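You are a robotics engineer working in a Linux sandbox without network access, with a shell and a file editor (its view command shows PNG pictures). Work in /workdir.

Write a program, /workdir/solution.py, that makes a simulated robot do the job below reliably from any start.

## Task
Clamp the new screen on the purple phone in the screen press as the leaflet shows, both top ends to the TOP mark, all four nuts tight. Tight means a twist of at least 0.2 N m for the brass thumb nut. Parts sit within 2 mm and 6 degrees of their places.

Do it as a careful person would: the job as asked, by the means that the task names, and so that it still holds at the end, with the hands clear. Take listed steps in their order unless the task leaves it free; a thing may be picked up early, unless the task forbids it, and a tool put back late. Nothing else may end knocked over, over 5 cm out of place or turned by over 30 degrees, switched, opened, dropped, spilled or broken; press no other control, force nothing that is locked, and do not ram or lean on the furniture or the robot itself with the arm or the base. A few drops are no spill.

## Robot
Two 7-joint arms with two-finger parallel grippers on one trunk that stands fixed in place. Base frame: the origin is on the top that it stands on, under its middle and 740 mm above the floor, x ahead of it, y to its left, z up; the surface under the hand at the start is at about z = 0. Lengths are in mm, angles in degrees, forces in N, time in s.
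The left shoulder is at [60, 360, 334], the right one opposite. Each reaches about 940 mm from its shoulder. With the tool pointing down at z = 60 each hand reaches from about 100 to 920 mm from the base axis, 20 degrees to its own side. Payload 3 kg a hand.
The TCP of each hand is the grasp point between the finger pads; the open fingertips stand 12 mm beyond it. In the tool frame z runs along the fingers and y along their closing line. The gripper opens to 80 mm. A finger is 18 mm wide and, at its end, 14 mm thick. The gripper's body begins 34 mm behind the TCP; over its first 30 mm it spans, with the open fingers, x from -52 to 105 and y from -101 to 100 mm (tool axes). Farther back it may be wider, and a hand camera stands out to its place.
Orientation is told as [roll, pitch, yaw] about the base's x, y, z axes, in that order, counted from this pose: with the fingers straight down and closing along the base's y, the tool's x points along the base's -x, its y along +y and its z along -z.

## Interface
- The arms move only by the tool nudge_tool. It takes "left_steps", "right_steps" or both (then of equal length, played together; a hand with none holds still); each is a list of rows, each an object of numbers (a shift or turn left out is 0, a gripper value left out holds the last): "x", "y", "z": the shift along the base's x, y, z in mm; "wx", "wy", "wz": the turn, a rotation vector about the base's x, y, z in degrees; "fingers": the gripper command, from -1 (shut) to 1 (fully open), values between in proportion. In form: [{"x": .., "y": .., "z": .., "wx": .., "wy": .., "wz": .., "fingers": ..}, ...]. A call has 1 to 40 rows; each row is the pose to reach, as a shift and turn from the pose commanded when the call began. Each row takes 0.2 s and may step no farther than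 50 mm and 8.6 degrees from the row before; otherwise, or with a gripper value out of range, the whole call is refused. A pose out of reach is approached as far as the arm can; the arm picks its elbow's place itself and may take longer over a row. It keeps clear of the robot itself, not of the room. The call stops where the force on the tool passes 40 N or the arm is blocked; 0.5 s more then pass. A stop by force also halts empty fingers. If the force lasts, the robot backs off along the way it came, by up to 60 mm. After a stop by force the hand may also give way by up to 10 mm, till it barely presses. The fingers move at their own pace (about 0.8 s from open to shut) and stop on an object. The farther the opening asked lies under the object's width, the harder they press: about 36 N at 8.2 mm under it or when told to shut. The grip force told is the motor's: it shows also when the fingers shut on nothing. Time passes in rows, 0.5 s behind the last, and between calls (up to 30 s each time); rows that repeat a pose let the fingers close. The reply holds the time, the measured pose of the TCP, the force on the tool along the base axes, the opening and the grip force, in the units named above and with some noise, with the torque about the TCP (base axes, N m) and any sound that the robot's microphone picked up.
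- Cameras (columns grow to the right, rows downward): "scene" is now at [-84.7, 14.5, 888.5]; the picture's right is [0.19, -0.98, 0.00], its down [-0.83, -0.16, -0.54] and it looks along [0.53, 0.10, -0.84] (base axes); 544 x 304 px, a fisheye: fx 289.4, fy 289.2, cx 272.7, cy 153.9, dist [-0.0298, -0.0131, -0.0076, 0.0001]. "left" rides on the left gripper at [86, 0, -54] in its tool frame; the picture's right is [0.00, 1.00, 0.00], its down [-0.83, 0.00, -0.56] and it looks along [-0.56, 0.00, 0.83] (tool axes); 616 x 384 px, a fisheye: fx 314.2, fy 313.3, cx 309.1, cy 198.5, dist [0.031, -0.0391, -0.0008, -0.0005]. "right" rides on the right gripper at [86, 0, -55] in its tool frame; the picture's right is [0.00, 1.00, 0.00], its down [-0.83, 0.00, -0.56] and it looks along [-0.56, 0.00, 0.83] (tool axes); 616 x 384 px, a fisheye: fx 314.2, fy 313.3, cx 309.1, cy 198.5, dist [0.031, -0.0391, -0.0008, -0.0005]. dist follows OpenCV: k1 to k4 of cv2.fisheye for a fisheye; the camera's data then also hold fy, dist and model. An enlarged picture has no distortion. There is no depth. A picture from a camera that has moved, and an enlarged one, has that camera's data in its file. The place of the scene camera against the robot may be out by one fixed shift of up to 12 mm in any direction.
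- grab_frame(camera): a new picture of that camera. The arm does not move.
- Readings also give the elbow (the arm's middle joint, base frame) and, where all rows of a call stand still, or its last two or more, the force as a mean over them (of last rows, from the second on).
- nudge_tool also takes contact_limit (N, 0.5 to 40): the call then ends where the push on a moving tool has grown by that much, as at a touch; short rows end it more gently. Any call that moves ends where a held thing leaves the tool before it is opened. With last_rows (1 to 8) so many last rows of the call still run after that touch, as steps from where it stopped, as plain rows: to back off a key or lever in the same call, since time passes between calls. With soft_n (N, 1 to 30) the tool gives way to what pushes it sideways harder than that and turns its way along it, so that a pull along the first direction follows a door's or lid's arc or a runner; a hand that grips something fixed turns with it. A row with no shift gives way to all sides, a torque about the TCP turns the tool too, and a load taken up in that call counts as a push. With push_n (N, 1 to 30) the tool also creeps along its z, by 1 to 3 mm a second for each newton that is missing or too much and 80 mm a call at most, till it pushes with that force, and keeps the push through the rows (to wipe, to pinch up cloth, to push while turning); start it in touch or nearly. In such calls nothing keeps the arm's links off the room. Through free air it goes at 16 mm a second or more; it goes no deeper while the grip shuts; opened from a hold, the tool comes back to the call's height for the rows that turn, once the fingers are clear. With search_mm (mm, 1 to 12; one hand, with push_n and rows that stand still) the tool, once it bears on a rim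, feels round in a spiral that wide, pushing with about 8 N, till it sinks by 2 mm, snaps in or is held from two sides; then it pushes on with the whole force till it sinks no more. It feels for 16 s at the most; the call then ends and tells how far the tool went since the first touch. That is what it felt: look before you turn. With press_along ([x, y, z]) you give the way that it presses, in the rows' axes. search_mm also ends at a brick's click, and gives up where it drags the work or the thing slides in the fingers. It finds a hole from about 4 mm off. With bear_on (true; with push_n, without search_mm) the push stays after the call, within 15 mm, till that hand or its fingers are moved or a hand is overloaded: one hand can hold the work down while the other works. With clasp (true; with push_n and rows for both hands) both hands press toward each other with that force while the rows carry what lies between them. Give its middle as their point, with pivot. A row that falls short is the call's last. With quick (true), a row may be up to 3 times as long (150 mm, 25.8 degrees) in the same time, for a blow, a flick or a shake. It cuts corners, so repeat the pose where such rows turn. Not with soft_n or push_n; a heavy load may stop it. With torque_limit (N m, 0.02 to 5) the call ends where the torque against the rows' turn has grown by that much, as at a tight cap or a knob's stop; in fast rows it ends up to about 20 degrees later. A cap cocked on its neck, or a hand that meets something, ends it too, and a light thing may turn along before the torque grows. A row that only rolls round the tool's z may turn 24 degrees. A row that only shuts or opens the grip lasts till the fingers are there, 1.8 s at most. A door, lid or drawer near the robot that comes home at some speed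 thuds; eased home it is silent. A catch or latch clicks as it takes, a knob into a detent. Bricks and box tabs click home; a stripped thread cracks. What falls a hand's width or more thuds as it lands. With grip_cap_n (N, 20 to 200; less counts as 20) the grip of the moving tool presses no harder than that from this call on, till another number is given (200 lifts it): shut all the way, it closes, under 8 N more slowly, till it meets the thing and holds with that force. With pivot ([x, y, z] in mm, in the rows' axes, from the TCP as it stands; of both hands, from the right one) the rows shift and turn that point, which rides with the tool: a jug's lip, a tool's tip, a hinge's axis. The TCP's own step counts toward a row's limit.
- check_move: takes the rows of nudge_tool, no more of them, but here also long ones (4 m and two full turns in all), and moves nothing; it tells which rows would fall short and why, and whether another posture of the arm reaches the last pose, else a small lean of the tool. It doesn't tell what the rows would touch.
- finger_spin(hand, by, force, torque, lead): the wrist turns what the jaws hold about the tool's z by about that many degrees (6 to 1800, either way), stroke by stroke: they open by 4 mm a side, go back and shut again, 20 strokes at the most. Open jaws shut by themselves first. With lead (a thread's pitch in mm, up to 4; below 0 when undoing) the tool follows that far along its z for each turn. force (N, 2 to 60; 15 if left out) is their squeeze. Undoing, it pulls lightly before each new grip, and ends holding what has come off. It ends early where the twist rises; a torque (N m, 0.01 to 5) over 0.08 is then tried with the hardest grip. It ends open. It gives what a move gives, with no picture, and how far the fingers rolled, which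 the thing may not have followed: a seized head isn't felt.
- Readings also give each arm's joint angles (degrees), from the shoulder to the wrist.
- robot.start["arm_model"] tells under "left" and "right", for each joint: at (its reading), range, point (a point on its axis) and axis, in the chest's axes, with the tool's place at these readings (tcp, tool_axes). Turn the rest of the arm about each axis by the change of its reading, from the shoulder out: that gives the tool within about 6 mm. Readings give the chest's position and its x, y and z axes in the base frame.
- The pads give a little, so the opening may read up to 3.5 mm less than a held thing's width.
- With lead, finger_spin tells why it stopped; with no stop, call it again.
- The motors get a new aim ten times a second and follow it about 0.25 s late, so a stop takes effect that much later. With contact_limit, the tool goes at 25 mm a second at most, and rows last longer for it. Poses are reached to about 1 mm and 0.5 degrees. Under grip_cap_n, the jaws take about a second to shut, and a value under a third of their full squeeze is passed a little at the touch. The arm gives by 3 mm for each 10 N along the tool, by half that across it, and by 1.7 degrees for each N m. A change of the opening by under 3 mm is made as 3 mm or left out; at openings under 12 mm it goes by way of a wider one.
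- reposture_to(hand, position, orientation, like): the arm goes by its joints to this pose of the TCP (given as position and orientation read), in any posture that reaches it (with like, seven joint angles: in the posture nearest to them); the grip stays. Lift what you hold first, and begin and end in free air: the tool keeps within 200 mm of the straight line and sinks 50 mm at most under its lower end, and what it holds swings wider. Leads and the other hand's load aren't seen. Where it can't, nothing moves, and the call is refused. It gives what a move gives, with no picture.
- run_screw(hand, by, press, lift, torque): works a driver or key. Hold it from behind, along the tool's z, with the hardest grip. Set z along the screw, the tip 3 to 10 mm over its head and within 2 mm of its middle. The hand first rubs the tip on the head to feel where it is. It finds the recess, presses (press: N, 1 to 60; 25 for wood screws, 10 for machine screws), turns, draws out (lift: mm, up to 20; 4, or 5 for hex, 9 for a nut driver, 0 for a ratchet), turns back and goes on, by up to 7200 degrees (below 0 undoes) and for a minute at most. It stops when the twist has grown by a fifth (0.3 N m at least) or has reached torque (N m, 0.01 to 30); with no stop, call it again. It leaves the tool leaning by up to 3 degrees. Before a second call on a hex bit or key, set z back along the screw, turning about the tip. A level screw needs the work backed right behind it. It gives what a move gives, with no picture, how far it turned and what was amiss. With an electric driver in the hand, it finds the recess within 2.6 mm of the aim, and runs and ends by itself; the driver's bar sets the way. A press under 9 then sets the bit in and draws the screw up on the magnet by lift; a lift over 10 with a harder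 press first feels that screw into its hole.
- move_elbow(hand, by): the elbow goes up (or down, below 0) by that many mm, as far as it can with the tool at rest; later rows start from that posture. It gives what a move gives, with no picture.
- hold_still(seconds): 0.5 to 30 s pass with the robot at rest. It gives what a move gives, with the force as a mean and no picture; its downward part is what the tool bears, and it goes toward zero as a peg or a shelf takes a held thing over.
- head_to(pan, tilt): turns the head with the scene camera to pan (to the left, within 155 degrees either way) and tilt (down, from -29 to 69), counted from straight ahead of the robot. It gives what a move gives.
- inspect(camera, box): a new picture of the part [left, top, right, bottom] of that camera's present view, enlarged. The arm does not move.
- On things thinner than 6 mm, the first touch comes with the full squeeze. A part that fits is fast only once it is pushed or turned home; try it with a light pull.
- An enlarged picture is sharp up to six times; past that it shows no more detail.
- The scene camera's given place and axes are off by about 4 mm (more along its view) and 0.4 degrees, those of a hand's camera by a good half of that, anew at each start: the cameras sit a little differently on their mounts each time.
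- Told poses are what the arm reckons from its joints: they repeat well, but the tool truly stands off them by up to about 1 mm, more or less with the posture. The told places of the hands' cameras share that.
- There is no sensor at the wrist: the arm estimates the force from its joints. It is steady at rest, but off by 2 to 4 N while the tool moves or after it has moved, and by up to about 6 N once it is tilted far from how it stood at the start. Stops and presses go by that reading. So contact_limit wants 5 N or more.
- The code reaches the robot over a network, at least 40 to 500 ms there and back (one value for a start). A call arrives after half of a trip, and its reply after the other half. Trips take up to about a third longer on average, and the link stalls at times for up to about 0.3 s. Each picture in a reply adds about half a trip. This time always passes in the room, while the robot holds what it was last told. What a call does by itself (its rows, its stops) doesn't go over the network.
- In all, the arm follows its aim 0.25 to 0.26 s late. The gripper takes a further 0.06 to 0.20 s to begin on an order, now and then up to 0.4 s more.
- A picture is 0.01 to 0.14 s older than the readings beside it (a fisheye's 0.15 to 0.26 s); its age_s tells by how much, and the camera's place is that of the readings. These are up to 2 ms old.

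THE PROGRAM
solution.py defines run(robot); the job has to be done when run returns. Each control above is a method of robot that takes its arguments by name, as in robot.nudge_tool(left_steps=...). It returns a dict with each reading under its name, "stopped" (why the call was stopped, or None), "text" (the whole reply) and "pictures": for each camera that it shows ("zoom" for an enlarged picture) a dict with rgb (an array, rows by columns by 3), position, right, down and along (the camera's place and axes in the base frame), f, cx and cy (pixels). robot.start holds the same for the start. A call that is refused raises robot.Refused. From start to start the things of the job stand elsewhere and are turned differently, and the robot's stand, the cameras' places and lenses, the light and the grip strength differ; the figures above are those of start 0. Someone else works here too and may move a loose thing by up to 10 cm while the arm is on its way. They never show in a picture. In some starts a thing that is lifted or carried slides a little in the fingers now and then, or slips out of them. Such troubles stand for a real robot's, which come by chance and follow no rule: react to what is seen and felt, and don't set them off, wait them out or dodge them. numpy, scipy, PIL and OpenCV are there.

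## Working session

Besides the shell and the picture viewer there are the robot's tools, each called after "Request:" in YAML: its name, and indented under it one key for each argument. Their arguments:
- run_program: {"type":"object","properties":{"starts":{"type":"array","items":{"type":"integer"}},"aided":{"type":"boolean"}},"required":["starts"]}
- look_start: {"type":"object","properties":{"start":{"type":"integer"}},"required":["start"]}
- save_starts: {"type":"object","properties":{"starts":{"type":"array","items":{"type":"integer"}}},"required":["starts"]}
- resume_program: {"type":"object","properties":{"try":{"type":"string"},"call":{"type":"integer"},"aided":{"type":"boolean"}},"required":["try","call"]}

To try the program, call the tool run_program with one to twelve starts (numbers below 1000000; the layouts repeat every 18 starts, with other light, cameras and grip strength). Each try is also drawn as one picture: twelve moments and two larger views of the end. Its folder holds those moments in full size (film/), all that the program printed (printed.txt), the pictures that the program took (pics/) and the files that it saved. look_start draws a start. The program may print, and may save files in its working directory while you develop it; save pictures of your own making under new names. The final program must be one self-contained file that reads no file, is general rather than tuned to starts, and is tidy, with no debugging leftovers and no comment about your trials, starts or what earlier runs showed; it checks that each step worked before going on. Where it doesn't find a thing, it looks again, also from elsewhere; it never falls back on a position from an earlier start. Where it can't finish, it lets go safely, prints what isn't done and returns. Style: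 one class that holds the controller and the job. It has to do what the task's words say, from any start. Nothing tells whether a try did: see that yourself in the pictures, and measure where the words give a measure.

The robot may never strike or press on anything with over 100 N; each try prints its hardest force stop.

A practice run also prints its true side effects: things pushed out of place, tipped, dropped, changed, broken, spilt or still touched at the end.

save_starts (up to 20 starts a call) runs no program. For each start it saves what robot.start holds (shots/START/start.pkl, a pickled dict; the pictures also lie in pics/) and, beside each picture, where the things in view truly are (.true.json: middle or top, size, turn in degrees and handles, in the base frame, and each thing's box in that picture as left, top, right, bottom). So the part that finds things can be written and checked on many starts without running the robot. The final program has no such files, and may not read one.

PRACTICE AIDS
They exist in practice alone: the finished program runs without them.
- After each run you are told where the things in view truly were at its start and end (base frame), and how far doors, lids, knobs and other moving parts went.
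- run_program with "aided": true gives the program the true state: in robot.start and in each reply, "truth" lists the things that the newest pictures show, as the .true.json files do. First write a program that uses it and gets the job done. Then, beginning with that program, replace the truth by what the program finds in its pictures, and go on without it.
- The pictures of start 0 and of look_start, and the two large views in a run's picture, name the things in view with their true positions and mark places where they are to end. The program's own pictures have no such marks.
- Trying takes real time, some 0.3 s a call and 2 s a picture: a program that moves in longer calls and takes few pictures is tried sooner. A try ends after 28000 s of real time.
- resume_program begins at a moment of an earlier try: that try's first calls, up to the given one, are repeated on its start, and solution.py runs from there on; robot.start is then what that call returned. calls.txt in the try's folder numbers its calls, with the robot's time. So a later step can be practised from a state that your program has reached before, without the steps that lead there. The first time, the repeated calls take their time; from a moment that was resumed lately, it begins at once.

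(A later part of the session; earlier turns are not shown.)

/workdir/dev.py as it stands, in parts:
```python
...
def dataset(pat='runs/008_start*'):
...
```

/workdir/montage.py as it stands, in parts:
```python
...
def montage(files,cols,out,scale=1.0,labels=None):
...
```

```bash
cd /workdir && ls && cat geo.py
```

```text
ba.pkl
ba.py
ba2.py
base.py
cal.pkl
dev.py
dv.py
geo.py
main.py
montage.py
pics
runs
shots
solution.py
start0
t1.py
t2.py
t3.py
tri.py
v
vis.py
"""Clamps a new screen on the phone in the screen press, in the order of the leaflet.

Lengths are in mm and angles in degrees. A pose is a 4x4 matrix. A solid is a prism with rounded
corners: (pose, half sizes, corner radius). A part's own frame lies at its middle, x along its length
(toward its top end) and z up. The press's frame lies on the middle of its bed, x toward the TOP mark.
"""
import itertools
from types import SimpleNamespace

import cv2
import numpy as np
from scipy.optimize import least_squares
from scipy.spatial.transform import Rotation

# ---------------------------------------------------------------------------------------- dimensions

# Length, width, height and corner radius.
SIZE = {'phone': (132, 64, 8, 9), 'screen': (132, 64, 2, 9), 'pad': (116, 50, 10, 4), 'bar': (128, 22, 10, 0),
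        'sleeve': (14, 14, 22, 7), 'washer': (20, 20, 3, 10), 'nut': (26, 26, 15, 13)}
BORE = {'sleeve': 3.5, 'washer': 3.3, 'nut': 3.3, 'bar': 3.5}
ROUND = ('sleeve', 'washer', 'nut')
NUT_HEAD = 10
MAT_TOP, BED_TOP, PLATE_TOP, GUIDE_TOP, STUD_TOP = 3, 14.5, -1.5, 12.1, 43.1
STUDS = ((38, 52), (-38, -52), (38, -52), (-38, 52))
LEAFLET_WIDTH, LEAFLET_SLOPE = 420, 57

# ------------------------------------------------------------------------------------------ geometry

UP = np.array([0., 0., 1.])


def shift(x=0., y=0., z=0.):
    pose = np.eye(4)
    pose[:3, 3] = x, y, z
    return pose


def turn(x=0., y=0., z=0.):
    """The pose of a rotation vector."""
    pose = np.eye(4)
    pose[:3, :3] = cv2.Rodrigues(np.radians([float(x), float(y), float(z)]))[0]
    return pose


def inverse(pose):
    result = np.eye(4)
    result[:3, :3] = pose[:3, :3].T
    result[:3, 3] = -pose[:3, 3] @ pose[:3, :3]
    return result


def apply(pose, points):
    return np.asarray(points, float) @ pose[:3, :3].T + pose[:3, 3]


def place_of(pose):
    return pose[:3, 3].copy()


def moved(pose, by=(0, 0, 0), rotation=(0, 0, 0)):
    """The pose shifted, and turned about its own origin, along the axes of the outer frame."""
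    result = turn(*rotation) @ pose
    result[:3, 3] = pose[:3, 3] + by
    return result


def rotation_between(start, end):
    return Rotation.from_matrix(end[:3, :3] @ start[:3, :3].T).as_rotvec(degrees=True)


def unit(vectors):
    vectors = np.asarray(vectors, float)
    return vectors / np.maximum(np.linalg.norm(vectors, axis=-1, keepdims=True), 1e-9)


def angle(a, b):
    return float(np.degrees(np.arccos(np.clip(unit(a) @ unit(b), -1, 1))))


def heading(vector):
    return float(np.degrees(np.arctan2(vector[1], vector[0])))


def wrap(degrees):
    return (degrees + 180) % 360 - 180


def box(xs, ys, zs, radius=0, pose=np.eye(4)):
    """The solid that spans three ranges in the frame of pose."""
    ranges = np.array([xs, ys, zs], float)
    return pose @ shift(*ranges.mean(1)), np.abs(ranges[:, 1] - ranges[:, 0]) / 2, radius


def part_solid(kind, pose):
    return pose, np.array(SIZE[kind][:3]) / 2, SIZE[kind][3]


def distance(solid, points):
    """Signed distance of points from a solid."""
    pose, half, radius = solid
    over = np.abs((points - pose[:3, 3]) @ pose[:3, :3]) - half
    x, y, z = over[..., 0] + radius, over[..., 1] + radius, over[..., 2]
    side = np.hypot(np.maximum(x, 0), np.maximum(y, 0)) + np.minimum(np.maximum(x, y), 0) - radius
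    return np.hypot(np.maximum(side, 0), np.maximum(z, 0)) + np.minimum(np.maximum(side, z), 0)


def hidden(points, eye, solids):
    """Which points a solid hides from the eye."""
    sight = points[:, None] + unit(eye - points)[:, None] * np.r_[2:30:1.5, 30:130:3][:, None]
    result = np.zeros(len(points), bool)
    for solid in solids:
        result |= (distance(solid, sight) < 0).any(1)
    return result


def height_span(kind, pose):
    """The lowest and the highest z of a part."""
    half, along = np.array(SIZE[kind][:3]) / 2, np.abs(pose[2, :3])
    reach = half[0] * np.hypot(*along[:2]) + half[2] * along[2] if kind in ROUND else half @ along
    return pose[2, 3] - reach, pose[2, 3] + reach


def press_solids(pose):
    solids = [box((-95, 95), (-67.5, 67.5), (-BED_TOP, 0), 5, pose)]
    for x, y in STUDS:
        i, j = np.sign(x), np.sign(y)
        solids += [box((x - 3, x + 3), (y - 3, y + 3), (0, STUD_TOP), 3, pose),
                   box((66.5 * i, 71.5 * i), (20.5 * j, 37.5 * j), (0, GUIDE_TOP), 0, pose),
                   box((54.5 * i, 71.5 * i), (32.5 * j, 37.5 * j), (0, GUIDE_TOP), 0, pose)]
    return solids
```

```bash
cd /workdir && cat vis.py && cat dv.py && cat dev.py && cat t3.py
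```

```text
from geo import *
# -------------------------------------------------------------------------------------------- vision


def make_camera(picture):
    """A picture with its lens and its pose (x right, y down, z along the view)."""
    pose = shift(*picture['position'])
    pose[:3, :3] = Rotation.from_matrix(np.array([picture[k] for k in ('right', 'down', 'along')]).T).as_matrix()
    return SimpleNamespace(pose=pose, focus=np.array([picture['f'], picture.get('fy', picture['f'])]),
                           centre=np.array([picture['cx'], picture['cy']]), fisheye=picture.get('dist'),
                           image=cv2.GaussianBlur(np.asarray(picture['rgb'], np.float32), (0, 0), 0.8))


def posed(camera, pose):
    return SimpleNamespace(**{**vars(camera), 'pose': pose})


def project(camera, points):
    local = (np.asarray(points, float) - camera.pose[:3, 3]) @ camera.pose[:3, :3]
    if camera.fisheye is None:
        scale = 1 / np.maximum(local[..., 2], 1e-3)
    else:
        radius = np.hypot(local[..., 0], local[..., 1])
        theta = np.arctan2(radius, local[..., 2])
        scale = theta * np.polyval(np.r_[camera.fisheye[::-1], 1], np.minimum(theta, 1.3) ** 2) / np.maximum(radius, 1e-9)
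    return local[..., :2] * scale[..., None] * camera.focus + camera.centre


def in_picture(camera, pixels, margin=2):
    return ((pixels >= margin) & (pixels <= np.array(camera.image.shape[1::-1]) - 1 - margin)).all(-1)


def sample(camera, pixels):
    pixels = pixels.astype(np.float32)
    return cv2.remap(camera.image, pixels[..., 0], pixels[..., 1], cv2.INTER_LINEAR, borderMode=cv2.BORDER_REPLICATE)


def drop_to(eye, points, z):
    """Where the lines of sight through the points meet the height z."""
    return eye + (points - eye) * ((z - eye[2]) / (points[..., 2:] - eye[2]))


def top_view(camera, centre, half, step):
    """The picture laid onto the level plane through centre: rows along x, columns along y."""
    i, j = np.ceil(np.asarray(half) / step * np.ones(2)).astype(int)
    xs, ys = np.meshgrid(np.arange(-i, i + 1) * step, np.arange(-j, j + 1) * step, indexing='ij')
    points = np.stack([xs, ys, np.zeros_like(xs)], -1) + centre
    pixels = project(camera, points)
    blur = 0.35 * step * camera.focus[0] / np.linalg.norm(camera.pose[:3, 3] - centre)
    if blur > 0.8:
        camera = SimpleNamespace(image=cv2.GaussianBlur(camera.image, (0, 0), blur))
    return sample(camera, pixels), points, in_picture(camera, pixels)


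def colour_mask(colour, image):
    red, green, blue = np.moveaxis(image + 3, -1, 0)
    if colour == 'red':
        return (red > 1.6 * green) & (red > 1.55 * blue) & (blue > 0.6 * green)
    if colour == 'yellow':
        return ((blue < 0.46 * green) | (green > 225) & (blue < 0.8 * green)) & (red < 1.75 * green) & (red > 0.9 * green)
    if colour == 'purple':
        return (blue > 1.35 * green) & (red > 1.08 * green)
    if colour == 'green':
        return (green > 1.4 * red) & (green > 1.12 * blue)
    return np.max([red, green, blue], 0) < 1.42 * np.min([red, green, blue], 0)


COLOUR = {'phone': 'purple', 'screen': 'grey', 'pad': 'yellow', 'bar': 'red', 'sleeve': 'grey', 'washer': 'grey',
          'nut': 'yellow'}


# An edge model has a row for each sample: its point, its tangent, and the normals of the wall and the cap that meet there.
def line(start, end, count, wall=(0, 0, 0), cap=UP):
    start, end = np.array(start, float), np.array(end, float)
    points = start + (np.arange(count)[:, None] + 0.5) / count * (end - start)
    return np.stack(np.broadcast_arrays(points, unit(end - start), np.array(wall, float), np.array(cap, float)), 1)


def circle(radius, z, count, cap=1, wall=1, x=0., y=0.):
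    around = (np.arange(count) + 0.5) * 2 * np.pi / count
    out = np.stack([np.cos(around), np.sin(around), np.zeros(count)], 1)
    return np.stack(np.broadcast_arrays(out * radius + (x, y, z), np.cross(UP, out), out * wall, UP * cap), 1)


def rectangle(half_x, half_y, z, corner, counts, cap=1):
    x, y = half_x - corner, half_y - corner
    return np.concatenate([edge for s in (-1, 1) for edge in (
        line((-x, s * half_y, z), (x, s * half_y, z), counts[0], (0, s, 0), UP * cap),
        line((s * half_x, -y, z), (s * half_x, y, z), counts[1], (s, 0, 0), UP * cap))])


def edge_model(kind):
    """The sharp edges of a thing, and its cylinders (x, y, radius, lower z, upper z)."""
    if kind == 'leaflet':
        half, rise = LEAFLET_WIDTH / 2, 110 * np.array([np.cos(np.radians(LEAFLET_SLOPE)), 0, np.sin(np.radians(LEAFLET_SLOPE))])
        return np.concatenate([line((0, -half, 0), (0, half, 0), 30)]
                              + [line((0, y, 0), rise + (0, y, 0), 18) for y in (-half, half)]), []
    if kind == 'press':
        edges = [rectangle(59.2, 26.2, -0.3, 2, (20, 10)), rectangle(94.8, 67.5, PLATE_TOP, 8, (16, 12))]
        for x, y in STUDS:
            i, j = np.sign(x), np.sign(y)
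            edges += [circle(2, STUD_TOP, 8, x=x, y=y),
                      line((71.5 * i, 36.5 * j, GUIDE_TOP), (71.5 * i, 21.5 * j, GUIDE_TOP), 5, cap=(-i, 0, 0)),
                      line((70.5 * i, 37.5 * j, GUIDE_TOP), (55.5 * i, 37.5 * j, GUIDE_TOP), 5, cap=(0, -j, 0)),
                      line((71.5 * i, 36.5 * j, PLATE_TOP), (71.5 * i, 21.5 * j, PLATE_TOP), 5, cap=(i, 0, 0)),
                      line((70.5 * i, 37.5 * j, PLATE_TOP), (55.5 * i, 37.5 * j, PLATE_TOP), 5, cap=(0, j, 0))]
        return np.concatenate(edges), [(x, y, 2.97, 12, 41) for x, y in STUDS]
    length, width, height, corner = SIZE[kind]
    top = height / 2
    if kind in ROUND:
        radius = corner * (0.977 if kind == 'nut' else 0.995)
        bottom = top - NUT_HEAD if kind == 'nut' else -top
        edges = [circle(radius, top, 36), circle(radius, bottom, 36, -1),
                 circle(BORE[kind], top, 20, 1, 0), circle(BORE[kind], -top, 20, -1, 0)]
        return np.concatenate(edges), [] if kind == 'washer' else [(0, 0, radius, bottom, top)]
    edges = [rectangle(length / 2, width / 2, top * cap, corner + 1, (20, 8), cap) for cap in (1, -1)]
    if kind == 'bar':
        edges += [circle(BORE[kind], top * cap, 12, cap, 0, x) for cap in (1, -1) for x in (-52, 52)]
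    return np.concatenate(edges), []


EDGES = {kind: edge_model(kind) for kind in (*SIZE, 'press', 'leaflet')}


def visible_edges(kind, pose, eye, occluders=()):
    """Points and tangents, in the thing's frame, of the edges that the eye sees."""
    edges, cylinders = EDGES[kind]
    local_eye = apply(inverse(pose), eye)
    facing = np.einsum('nkj,nj->nk', edges[:, 2:], unit(local_eye - edges[:, 0]))
    seen = [edges[facing.max(1) > np.where(edges[:, 2].any(1), 0, 0.12)]]
    for x, y, radius, low, high in cylinders:
        toward = (local_eye - (x, y, 0)) * (1, 1, 0)
        if np.linalg.norm(toward) > 0.2 * np.linalg.norm(local_eye):
            lean = radius / np.linalg.norm(toward)
            for side in (-1, 1):
                foot = (x, y, 0) + radius * (lean * unit(toward) + side * np.sqrt(1 - lean ** 2) * np.cross(UP, unit(toward)))
                seen.append(line(foot + UP * low, foot + UP * high, 8))
    seen = np.concatenate(seen)
    seen = seen[~hidden(apply(pose, seen[:, 0]), eye, occluders)]
    return seen[:, 0], seen[:, 1]


def match_edges(camera, pose, points, tangents, reach):
    """For each edge sample the picture's edge across it: pixel, normal and strength (0 where there is none)."""
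    pixels = project(camera, apply(pose, points))
    along = unit(project(camera, apply(pose, points + 0.1 * tangents)) - pixels)
    normals = along[:, ::-1] * (-1, 1)
    offsets = np.arange(-np.ceil(reach) - 1, np.ceil(reach) + 1.1, 0.5)
    across = pixels[:, None] + offsets[:, None] * normals[:, None]
    profile = np.mean([sample(camera, across + k * along[:, None]) for k in (-2, -1, 0, 1, 2)], 0)
    contrast = np.linalg.norm(profile[:, 4:] - profile[:, :-4], axis=2) / np.sqrt(profile[:, 2:-2].mean(2) + 10)
    before, here, after = contrast[:, :-2], contrast[:, 1:-1], contrast[:, 2:]
    nearness = np.exp(-(offsets[3:-3] / reach) ** 2 * 1.5)
    merit = np.where((here >= before) & (here > after) & (here > 0.35), here / (here + 1.2) * nearness, 0)
    rows, best = np.arange(len(points)), merit.argmax(1)
    before, here, after = before[rows, best], here[rows, best], after[rows, best]
    offset = offsets[best + 3] + 0.25 * (before - after) / np.minimum(before - 2 * here + after, -1e-6)
    strength = np.where((merit[rows, best] > 0) & in_picture(camera, pixels, 4), np.minimum(here / 1.0, 1), 0)
    return pixels + normals * np.clip(offset, -reach, reach)[:, None], normals, strength


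def fit(cameras, kind, pose, reach, spread, occluders=()):
    """Draws a pose onto the edges in the pictures; returns it and the share of its edges that are there.

    reach is how far off the edges may be, spread how far the pose may be: along and about x, y and z.
    """
    start, stiffness = pose, 1 / np.asarray(spread, float) ** 2
    scales = [camera.focus[0] / np.linalg.norm(place_of(camera.pose) - place_of(pose)) for camera in cameras]
    score = 0
    for share in (1, 0.7, 0.5, 0.3, 0.15, 0):
        if share in (1, 0.5, 0.15):
            models = [visible_edges(kind, pose, place_of(camera.pose), occluders) for camera in cameras]
        found = [(camera, points, max(2.5, share * reach * scale), *match_edges(camera, pose, points, tangents, max(2.5, share * reach * scale)))
                 for camera, scale, (points, tangents) in zip(cameras, scales, models) if len(points)]
        if not found:
            return start, 0

        def errors(trial):
            return np.concatenate([((project(c, apply(trial, p)) - q) * n).sum(1) for c, p, _, q, n, _ in found])

        strength = np.concatenate([f[5] for f in found])
        tolerance = np.concatenate([np.full(len(f[1]), f[2] / 3) for f in found])
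        for _ in range(3):
            error = errors(pose)
            slope = np.stack([errors(moved(pose, d[:3], d[3:])) - error for d in np.eye(6) * 0.01], 1) / 0.01
            weight = strength / (1 + (error / tolerance) ** 2) / (2 * tolerance) ** 2
            drift = np.r_[place_of(pose) - place_of(start), rotation_between(start, pose)]
            step = -np.linalg.solve(slope.T @ (slope * weight[:, None]) + np.diag(stiffness),
                                    slope.T @ (weight * error) + stiffness * drift)
            pose = moved(pose, step[:3], step[3:])
        framed = np.concatenate([in_picture(f[0], f[3], 4) for f in found])
        slack = np.concatenate([np.full(len(f[1]), max(1.0, 0.3 * scale)) for f, scale in zip(found, scales)])
        score = (strength * np.exp(-0.5 * (errors(pose) / slack) ** 2)).sum() / max(framed.sum(), 0.6 * len(framed), 25)
    return pose, float(score)


def slide_templates(camera, kind, poses, radius, step, occluders=()):
    """Slides each pose level through the picture, by up to radius; returns (merit, best place), the best first."""
    eye = place_of(camera.pose)
    centre = np.mean([place_of(pose) for pose in poses], 0)
    templates = []
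    for pose in poses:
        points, tangents = visible_edges(kind, pose, eye, occluders)
        flat = drop_to(eye, apply(pose, points), centre[2])
        along = drop_to(eye, apply(pose, points + 0.1 * tangents), centre[2]) - flat
        bins = np.round(np.arctan2(along[:, 0], -along[:, 1]) / np.pi * 8).astype(int) % 8
        templates.append((np.round((flat - centre)[:, :2] / step).astype(int), bins))
    slide = int(np.ceil(radius / step))
    half = min(max(np.abs(cells).max(initial=0) for cells, _ in templates), 300) + slide + 1
    image, _, valid = top_view(camera, centre, half * step, step)
    middle = image.shape[0] // 2
    image = np.sqrt(image + 10)
    by_x, by_y = cv2.Sobel(image, -1, 0, 1), cv2.Sobel(image, -1, 1, 0)
    total = np.sqrt((by_x ** 2 + by_y ** 2).sum(2)) + 1e-6
    response = []
    for direction in np.arange(8) * np.pi / 8:
        part = np.linalg.norm(by_x * np.cos(direction) + by_y * np.sin(direction), axis=2)
        edge = (part / total) ** 8 * total ** 2 / (total ** 2 + 2.5 ** 2) * valid
        response.append(cv2.GaussianBlur(cv2.dilate(edge.astype(np.float32), np.ones((3, 3))), (0, 0), 0.7))
    results = []
    for pose, (cells, bins) in zip(poses, templates):
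        merit = np.zeros((2 * slide + 1,) * 2, np.float32)
        for (i, j), k in zip(cells + middle, bins):
            if slide <= min(i, j) and max(i, j) + slide < image.shape[0]:
                merit += response[k][i - slide:i + slide + 1, j - slide:j + slide + 1]
        best = np.array(np.unravel_index(merit.argmax(), merit.shape)) - slide
        results.append((merit.max() / max(len(cells), 25), shift(*best * step * (eye[2] - pose[2, 3]) / (eye[2] - centre[2])) @ pose))
    return sorted(results, key=lambda result: -result[0])


def colour_share(camera, kind, pose, occluders=()):
    """How much of a part's upper side has the part's colour."""
    half, eye = np.array(SIZE[kind][:3]) / 2, place_of(camera.pose)
    around = np.linspace(0, 2 * np.pi, 24, endpoint=False)
    ring = np.stack([np.cos(around), np.sin(around), np.zeros(24)], 1)
    if kind in ROUND:
        points = 0.75 * half * ring + UP * half * np.sign(apply(inverse(pose), eye)[2]) * (0.3 if kind == 'nut' else 0.6)
    elif kind == 'phone':
        points = np.stack([np.repeat([-56, -53, 53, 56], 6), np.tile(np.linspace(-20, 20, 6), 4), np.full(24, 3)], 1)
    else:
        points = half * (ring * (0.7, 0.5, 0) + UP * 0.5 * np.sign(pose[2, 2]))
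    points = apply(pose, points)
    pixels = project(camera, points)
    seen = in_picture(camera, pixels) & ~hidden(points, eye, occluders)
    share = colour_mask(COLOUR[kind], sample(camera, pixels[None])[0])[seen].sum() / max(seen.sum(), 1)
    return min(1, 2 * share) if kind == 'phone' else share


def locate(camera, kind, poses, radius, spread, occluders=(), tries=4):
    """The best fit of a thing near one of the given poses, and its score from 0 to 1."""
    pixel = np.linalg.norm(place_of(camera.pose) - place_of(poses[0])) / camera.focus[0]
    step = max(0.6 if kind in ROUND else 1.0, 0.8 * pixel) * (2 if kind == 'leaflet' else 1)
    best = poses[0], 0
    for _, pose in slide_templates(camera, kind, poses, radius, step, occluders)[:tries]:
        pose, score = fit([camera], kind, pose, 2.5 * step, spread, occluders)
        if kind in COLOUR:
            score *= min(1, 0.3 + colour_share(camera, kind, pose, occluders))
        if score > best[1]:
            best = pose, score
        if score > 0.85:
            break
    return best


def resting_poses(kind, place, floor, yaws=None):
    """The ways in which a part may rest on a floor, as seen through place."""
    if kind in ROUND:
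        leans = {'sleeve': [(90, 10, 180)], 'washer': [(15, 60, 360)],
                 'nut': [(20, 45, 360), (40, 30, 360), (90, 20, 360), (180, 360, 360)]}[kind]
        turns = [np.eye(4)] + [turn(z=yaw) @ turn(y=lean) for lean, step, end in leans for yaw in range(0, end, step)]
    else:
        yaws = np.arange(0, 180, 2.5) if yaws is None else yaws
        turns = [turn(z=yaw) @ turn(x=roll) for roll in ((0, 90) if kind == 'bar' else (0,)) for yaw in yaws]
    return [shift(place[0], place[1], floor - height_span(kind, pose)[0]) @ pose for pose in turns]

from vis import *
import dev,glob,json,time
np.set_printoptions(suppress=True,precision=2,linewidth=170)
def cam(f): return make_camera(dev.load(f))
def draw(c,items,occ=()):
    im=np.clip(c.image[...,::-1]*(110/c.image.mean()),0,255).astype(np.uint8).copy()
    for kind,pose in items:
        P,T=visible_edges(kind,pose,place_of(c.pose),occ)
        for u in project(c,apply(pose,P)):
            if abs(u).max()<5000: cv2.circle(im,tuple((u*16).astype(int)),20,(0,255,0),-1,cv2.LINE_AA,4)
    return im
def desc(p): return '%s yaw %.1f tilt %.1f'%(place_of(p),heading(p[:3,0]),angle(p[:3,2],UP))
from base import *
import glob,json,os
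def load(f):
    c=json.load(open(f[:-4]+'.json')); c['rgb']=cv2.imread(f)[...,::-1].copy()
    for k in('position','right','down','along'): c[k]=np.array(c[k])
    return c
def dataset(pat='runs/008_start*'):
    out=[]
    for d in sorted(glob.glob(pat),key=lambda s:int(s.split('start')[-1])):
        z=sorted(glob.glob(d+'/pics/*zoom.png'))
        L=[l.split(None,3) for l in open(d+'/printed.txt') if l.startswith('PIC')]
        tf=glob.glob(d+'/**/truth.json',recursive=True)
        out.append(dict(dir=d,start=int(d.split('start')[-1]),scene=z[:2],truth=json.load(open(tf[0])) if tf else None,pics=[(l[1],l[2],json.loads(l[3]),f) for l,f in zip(L,z[2:])]))
    return out
from dv import *
import pickle
def calibrate(cams,poses):
    press=poses[0]; press=shift(*np.mean([place_of(p) for p in poses],0)[:2],BED_TOP)@turn(z=heading(press[:3,0]))
    obs=[]
    for c,p in zip(cams,poses):
        P,T=visible_edges('press',p,place_of(c.pose)); obs.append((P,*match_edges(c,p,P,T,2.5)))
    def res(x):
        fix=shift(*x[:3])@turn(*x[3:6]); pr=moved(press,(x[6],x[7],0),(0,0,x[8])); r=[]
        for c,(P,q,n,s),e in zip(cams,obs,x[9:].reshape(-1,6)):
            r.append(((project(posed(c,moved(c.pose@fix,e[:3],e[3:])),apply(pr,P))-q)*n).sum(1)*s/0.5)
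        return np.concatenate(r)
    def full(x):
        r=res(x); r=np.sign(r)*np.sqrt(np.log1p(r*r))
        return np.r_[r,x[:3]/2.5,x[3:6]/0.25,(x[9:].reshape(-1,6)/[.15,.15,.15,.03,.03,.03]).ravel()]
    x=np.zeros(9+6*len(cams))
    x=least_squares(lambda x:np.r_[res(x)*.3,full(x)[-len(x)+3:]],x).x
    x=least_squares(full,x).x
    return shift(*x[:3])@turn(*x[3:6]),moved(press,(x[6],x[7],0),(0,0,x[8])),x,np.median(abs(res(x)))*.5
out={}
for d in dev.dataset():
    for h in('right','left'):
        ps=[p for p in d['pics'] if p[0]=='press' and p[1]==h]
        cams=[cam(p[3]) for p in ps]; t=time.time()
        R=[locate(c,'press',[shift(*ps[0][2])@turn(z=-90+a) for a in(-3,0,3)],15,(10,10,5,1,1,3),tries=1) for c in cams]
        fix,press,x,m=calibrate(cams,[r[0] for r in R])
        out[d['start'],h]=fix,press
        print(d['start'],h,np.array([r[1] for r in R]),x[:6],desc(press),'res %.2f slack'%m,abs(x[9:].reshape(-1,6)).max(0),'%.1fs'%(time.time()-t))
pickle.dump(out,open('cal.pkl','wb'))
```

```bash
cd /workdir && cat base.py && cat main.py && cat montage.py && ls runs start0 start0/pics
```

```text
import numpy as np, json, cv2
from scipy.spatial.transform import Rotation as Rot
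DOWN=np.diag([-1.,1.,-1.])
def ori(roll=0,pitch=0,yaw=0):
    return Rot.from_euler('xyz',[roll,pitch,yaw],degrees=True).as_matrix()@DOWN
class B:
    def __init__(s,robot):
        s.robot=robot; s.r=robot.start
    def upd(s,r):
        if 'left_position' in r: s.r=r
        return r
    def pose(s,h):
        return np.array(s.r[h+'_position'],float), ori(*s.r[h+'_orientation'])
    def rows(s,h,p,R,step=45,ang=8,fingers=None,n=None):
        p0,R0=s.pose(h)
        if p is None: p=p0
        if R is None: R=R0
        d=np.array(p,float)-p0
        w=Rot.from_matrix(R@R0.T).as_rotvec(degrees=True)
        n=n or max(1,int(np.ceil(max(np.linalg.norm(d)/step,np.linalg.norm(w)/ang))))
        out=[]
        for i in range(1,n+1):
            t=i/n
            row=dict(zip(['x','y','z','wx','wy','wz'],map(float,np.r_[d*t,w*t])))
            if fingers is not None: row['fingers']=fingers
            out.append(row)
        return out
    def go(s,h,p=None,R=None,step=45,ang=8,fingers=None,hold=0,**kw):
        rows=s.rows(h,p,R,step,ang,fingers)
        rows+=[rows[-1]]*hold
        return s.upd(s.robot.nudge_tool(**{h+'_steps':rows},**kw))
    def grip(s,h,w,n=1,**kw):
        return s.upd(s.robot.nudge_tool(**{h+'_steps':[{'fingers':max(-1,min(1,w/40-1))}]*n},**kw))
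    def zoom(s,cam,box):
        return s.robot.inspect(camera=cam,box=[int(v) for v in box])['pictures']['zoom']
    def frame(s,cam):
        return s.robot.grab_frame(camera=cam)['pictures'][cam]
    def show(s,h,tag=''):
        r=s.r
        print(tag,'t',r['time'],h,r[h+'_position'],r[h+'_orientation'],'F',r[h+'_ft_force'],'T',r[h+'_torque'],'w',r[h+'_grip_width'],'g',r[h+'_grasp_force'],'q',r[h+'_joint angles'],'stop',r['stopped'])
def axes(c): return np.array([c['right'],c['down'],c['along']],float)
def project(c,P):
    q=(np.asarray(P,float)-np.asarray(c['position'],float))@axes(c).T
    if c.get('model')=='fisheye':
        r=np.hypot(q[...,0],q[...,1]); th=np.arctan2(r,q[...,2]); k=c['dist']
        d=th*(1+k[0]*th**2+k[1]*th**4+k[2]*th**6+k[3]*th**8)/np.maximum(r,1e-9)
        return np.stack([c['f']*d*q[...,0]+c['cx'],c['fy']*d*q[...,1]+c['cy']],-1)
    return np.stack([c['f']*q[...,0]/q[...,2]+c['cx'],c['f']*q[...,1]/q[...,2]+c['cy']],-1)
def ray(c,uv):
    uv=np.asarray(uv,float)
    x=(uv[...,0]-c['cx'])/c['f']; y=(uv[...,1]-c['cy'])/c.get('fy',c['f'])
    if c.get('model')=='fisheye':
        d=np.hypot(x,y); th=d.copy(); k=c['dist']
        for _ in range(12): th=d/(1+k[0]*th**2+k[1]*th**4+k[2]*th**6+k[3]*th**8)
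        s=np.sin(th)/np.maximum(d,1e-9); q=np.stack([x*s,y*s,np.cos(th)],-1)
    else: q=np.stack([x,y,np.ones_like(x)],-1)
    q=q/np.linalg.norm(q,axis=-1,keepdims=True)
    return q@axes(c)
def onz(c,uv,z):
    d=ray(c,uv); p=np.asarray(c['position'],float)
    return p+d*((z-p[2])/d[...,2])[...,None]
CAMP=np.array([86,0,-54.]); CAMA=np.array([-0.563,0,0.826])
def viewpose(target,dist,yaw,pitch):
    R=ori(0,pitch,yaw)
    return np.array(target,float)-dist*(R@CAMA)-R@CAMP,R
def camnow(b,h):
    c=dict(b.robot.start['pictures'][h]); s=b.robot.start
    p0=np.array(s[h+'_position']);R0=ori(*s[h+'_orientation'])
    p,R=b.pose(h); D=R@R0.T
    c['position']=p+D@(c['position']-p0)
    for k in('right','down','along'): c[k]=D@c[k]
    return c
def zoomat(b,h,P,rad,c=None):
    c=c or camnow(b,h); uv=project(c,P); r=rad/np.linalg.norm(np.array(P)-c['position'])*c['f']
    H,W=c['rgb'].shape[:2]
    return b.zoom(h,[max(0,uv[0]-r),max(0,uv[1]-r),min(W,uv[0]+r),min(H,uv[1]+r)])
def run(robot):
    b=B(robot)
    log=[]
    def go(h,p,yaw=None,**k):
        p0,R0=b.pose(h)
        if yaw is not None:
            y0=Y[h]
            while abs(yaw-y0)>120:
                y0+=np.sign(yaw-y0)*100; b.go(h,(p0+np.array(p))/2,ori(0,0,y0)); 
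            Y[h]=yaw
        r=b.go(h,p,None if yaw is None else ori(0,0,yaw),**k)
        if r['stopped'] or np.linalg.norm(b.pose(h)[0]-p)>3: b.show(h,'!!'+str(p))
    Y={'left':0,'right':0}
    for h,s in(('right',-1),('left',1)):
        p,_=b.pose(h)
        if p[0]>400: go(h,[400,p[1],p[2]])
        go(h,[380,380*s,540],0)
    b.upd(robot.head_to(pan=0,tilt=66))
    c=b.frame('scene')
    T={}
    for y in(200,-220):
        uv=project(c,[290,y,0]); r=robot.inspect(camera='scene',box=[uv[0]-88,uv[1]-88,uv[0]+88,uv[1]+88])
        for t in r['truth']: T[tuple(t['centre'])]=t
    T=list(T.values()); json.dump(T,open('truth.json','w'))
    ph=[t for t in T if 'phone' in t['name']][0]['centre']
    C=np.array([ph[0]+40,ph[1]-235,14.5])
    def look(h,P,yaw,z,rad,name):
        go(h,[P[0],P[1],z],yaw,hold=1); zoomat(b,h,P,rad); print('PIC',name,h,list(map(float,P)))
    todo={'left':[],'right':[]}; cnt={}
    for t in sorted(T,key=lambda t:-t['tilt']):
        k=t['name'].split()[-1]
        if k=='leaflet': continue
        cnt[k]=cnt.get(k,0)+1
        if cnt[k]>(2 if k in('sleeve','nut','bar') else 1): continue
        x,y,z=t['centre']; r=np.hypot(x-60,y+360)
        if x<110: continue
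        todo['right' if 330<r<740 else 'left'].append((k,t))
    for h,s in(('right',-1),('left',1)):
        go(h,[380,150*s,260],0)
        for yaw in ((-20,60,140) if h=='right' else (0,-130)):
            look(h,C,yaw,140,115,'press')
        for k,t in todo[h]:
            x,y,z=t['centre']
            yaw=(90 if k in('body','screen','pad') or x<250 else 20) if h=='right' else (-140 if y<-50 and x<400 else 0)
            big=k in('body','screen','pad','bar')
            look(h,t['centre'],yaw,125 if big else 105,85 if big else 40,k)
        go(h,[380,100*s,260],0); go(h,[380,380*s,540],0)
import cv2,sys,numpy as np
def montage(files,cols,out,scale=1.0,labels=None):
    ims=[]
    for i,f in enumerate(files):
        im=cv2.imread(f) if isinstance(f,str) else f
        if scale!=1: im=cv2.resize(im,None,fx=scale,fy=scale,interpolation=cv2.INTER_CUBIC if scale>1 else cv2.INTER_AREA)
        im=im.copy()
        if labels: cv2.putText(im,str(labels[i]),(5,18),0,0.6,(0,255,255),2)
        ims.append(im)
    h=max(i.shape[0] for i in ims); w=max(i.shape[1] for i in ims)
    rows=(len(ims)+cols-1)//cols
    M=np.zeros((rows*h,cols*w,3),np.uint8)
    for k,im in enumerate(ims):
        r,c=divmod(k,cols); M[r*h:r*h+im.shape[0],c*w:c*w+im.shape[1]]=im
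    cv2.imwrite(out,M)
runs:
002_start1
003_start11
004_start11
005_start11
006_start11
007_start12
008_start0
008_start1
008_start10
008_start11
008_start13
008_start14
008_start15
008_start16
008_start2
008_start5

start0:
pics

start0/pics:
000_left.json
000_left.png
000_right.json
000_right.png
000_scene.json
000_scene.png
```

View /workdir/start0/pics/000_scene.png

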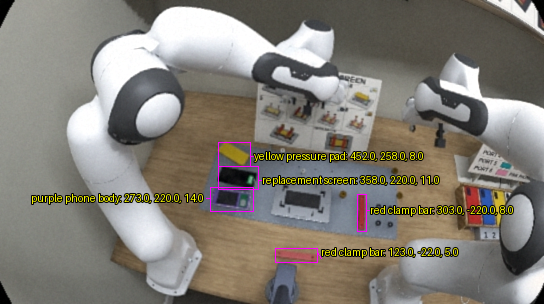

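```bash
cd /workdir && python -c "
from dv import *
from montage import montage
D=dev.dataset()
for d in D[:3]:
    print(d['start'],d['scene'])
    for t in d['truth']: print(t)
    break
montage([f for d in D[:2] for f in d['scene']],2,'v/a.png')
"
```

```text
0 ['runs/008_start0/pics/008_zoom.png', 'runs/008_start0/pics/009_zoom.png']
{'name': 'purple phone body', 'centre': [273.0, 220.0, 14.0], 'size': [132.0, 64.0, 8.0], 'yaw': -88.0, 'tilt': 0, 'foot_top_z': [10.0, 18.0]}
{'name': 'replacement screen', 'centre': [358.0, 220.0, 11.0], 'size': [132.0, 64.0, 2.0], 'yaw': -92.0, 'tilt': 0, 'foot_top_z': [10.0, 12.0]}
{'name': 'yellow pressure pad', 'centre': [452.0, 258.0, 8.0], 'size': [116.0, 50.0, 10.0], 'yaw': -113.0, 'tilt': 0, 'foot_top_z': [3.0, 13.0]}
{'name': 'red clamp bar', 'centre': [123.0, -22.0, 5.0], 'size': [22.0, 128.0, 10.0], 'yaw': -178.0, 'tilt': 0, 'foot_top_z': [0.0, 10.0]}
{'name': 'red clamp bar', 'centre': [303.0, -220.0, 8.0], 'size': [22.0, 128.0, 10.0], 'yaw': -88.0, 'tilt': 0, 'foot_top_z': [3.0, 13.0]}
{'name': 'white stop sleeve', 'centre': [487.0, 81.0, 14.0], 'size': [14.0, 14.0, 22.0], 'yaw': -26.0, 'tilt': 0, 'foot_top_z': [3.0, 25.0]}
{'name': 'thick washer', 'centre': [268.0, -280.0, 12.0], 'size': [20.0, 20.0, 3.0], 'yaw': -90.0, 'tilt': 0, 'foot_top_z': [10.0, 13.0]}
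{'name': 'white stop sleeve', 'centre': [494.0, 129.0, 14.0], 'size': [14.0, 14.0, 22.0], 'yaw': -91.0, 'tilt': 0, 'foot_top_z': [3.0, 25.0]}
{'name': 'thick washer', 'centre': [268.0, -325.0, 12.0], 'size': [20.0, 20.0, 3.0], 'yaw': -90.0, 'tilt': 0, 'foot_top_z': [10.0, 13.0]}
{'name': 'white stop sleeve', 'centre': [470.0, 34.0, 14.0], 'size': [14.0, 14.0, 22.0], 'yaw': 81.0, 'tilt': 0, 'foot_top_z': [3.0, 25.0]}
{'name': 'thick washer', 'centre': [328.0, -280.0, 12.0], 'size': [20.0, 20.0, 3.0], 'yaw': -90.0, 'tilt': 0, 'foot_top_z': [10.0, 13.0]}
{'name': 'white stop sleeve', 'centre': [418.0, -2.0, 14.0], 'size': [14.0, 14.0, 22.0], 'yaw': -176.0, 'tilt': 0, 'foot_top_z': [3.0, 25.0]}
{'name': 'thick washer', 'centre': [328.0, -325.0, 12.0], 'size': [20.0, 20.0, 3.0], 'yaw': -90.0, 'tilt': 0, 'foot_top_z': [10.0, 13.0]}
{'name': 'brass thumb nut', 'centre': [355.0, -149.0, 11.0], 'size': [26.0, 26.0, 15.0], 'yaw': 3.0, 'tilt': 0, 'foot_top_z': [3.0, 18.0]}
{'name': 'brass thumb nut', 'centre': [493.0, -113.0, 11.0], 'size': [26.0, 26.0, 15.0], 'yaw': 77.0, 'tilt': 0, 'foot_top_z': [3.0, 18.0]}
{'name': 'brass thumb nut', 'centre': [383.0, -360.0, 9.0], 'size': [26.0, 26.0, 15.0], 'yaw': 103.0, 'tilt': 21, 'foot_top_z': [-3.0, 22.0]}
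```

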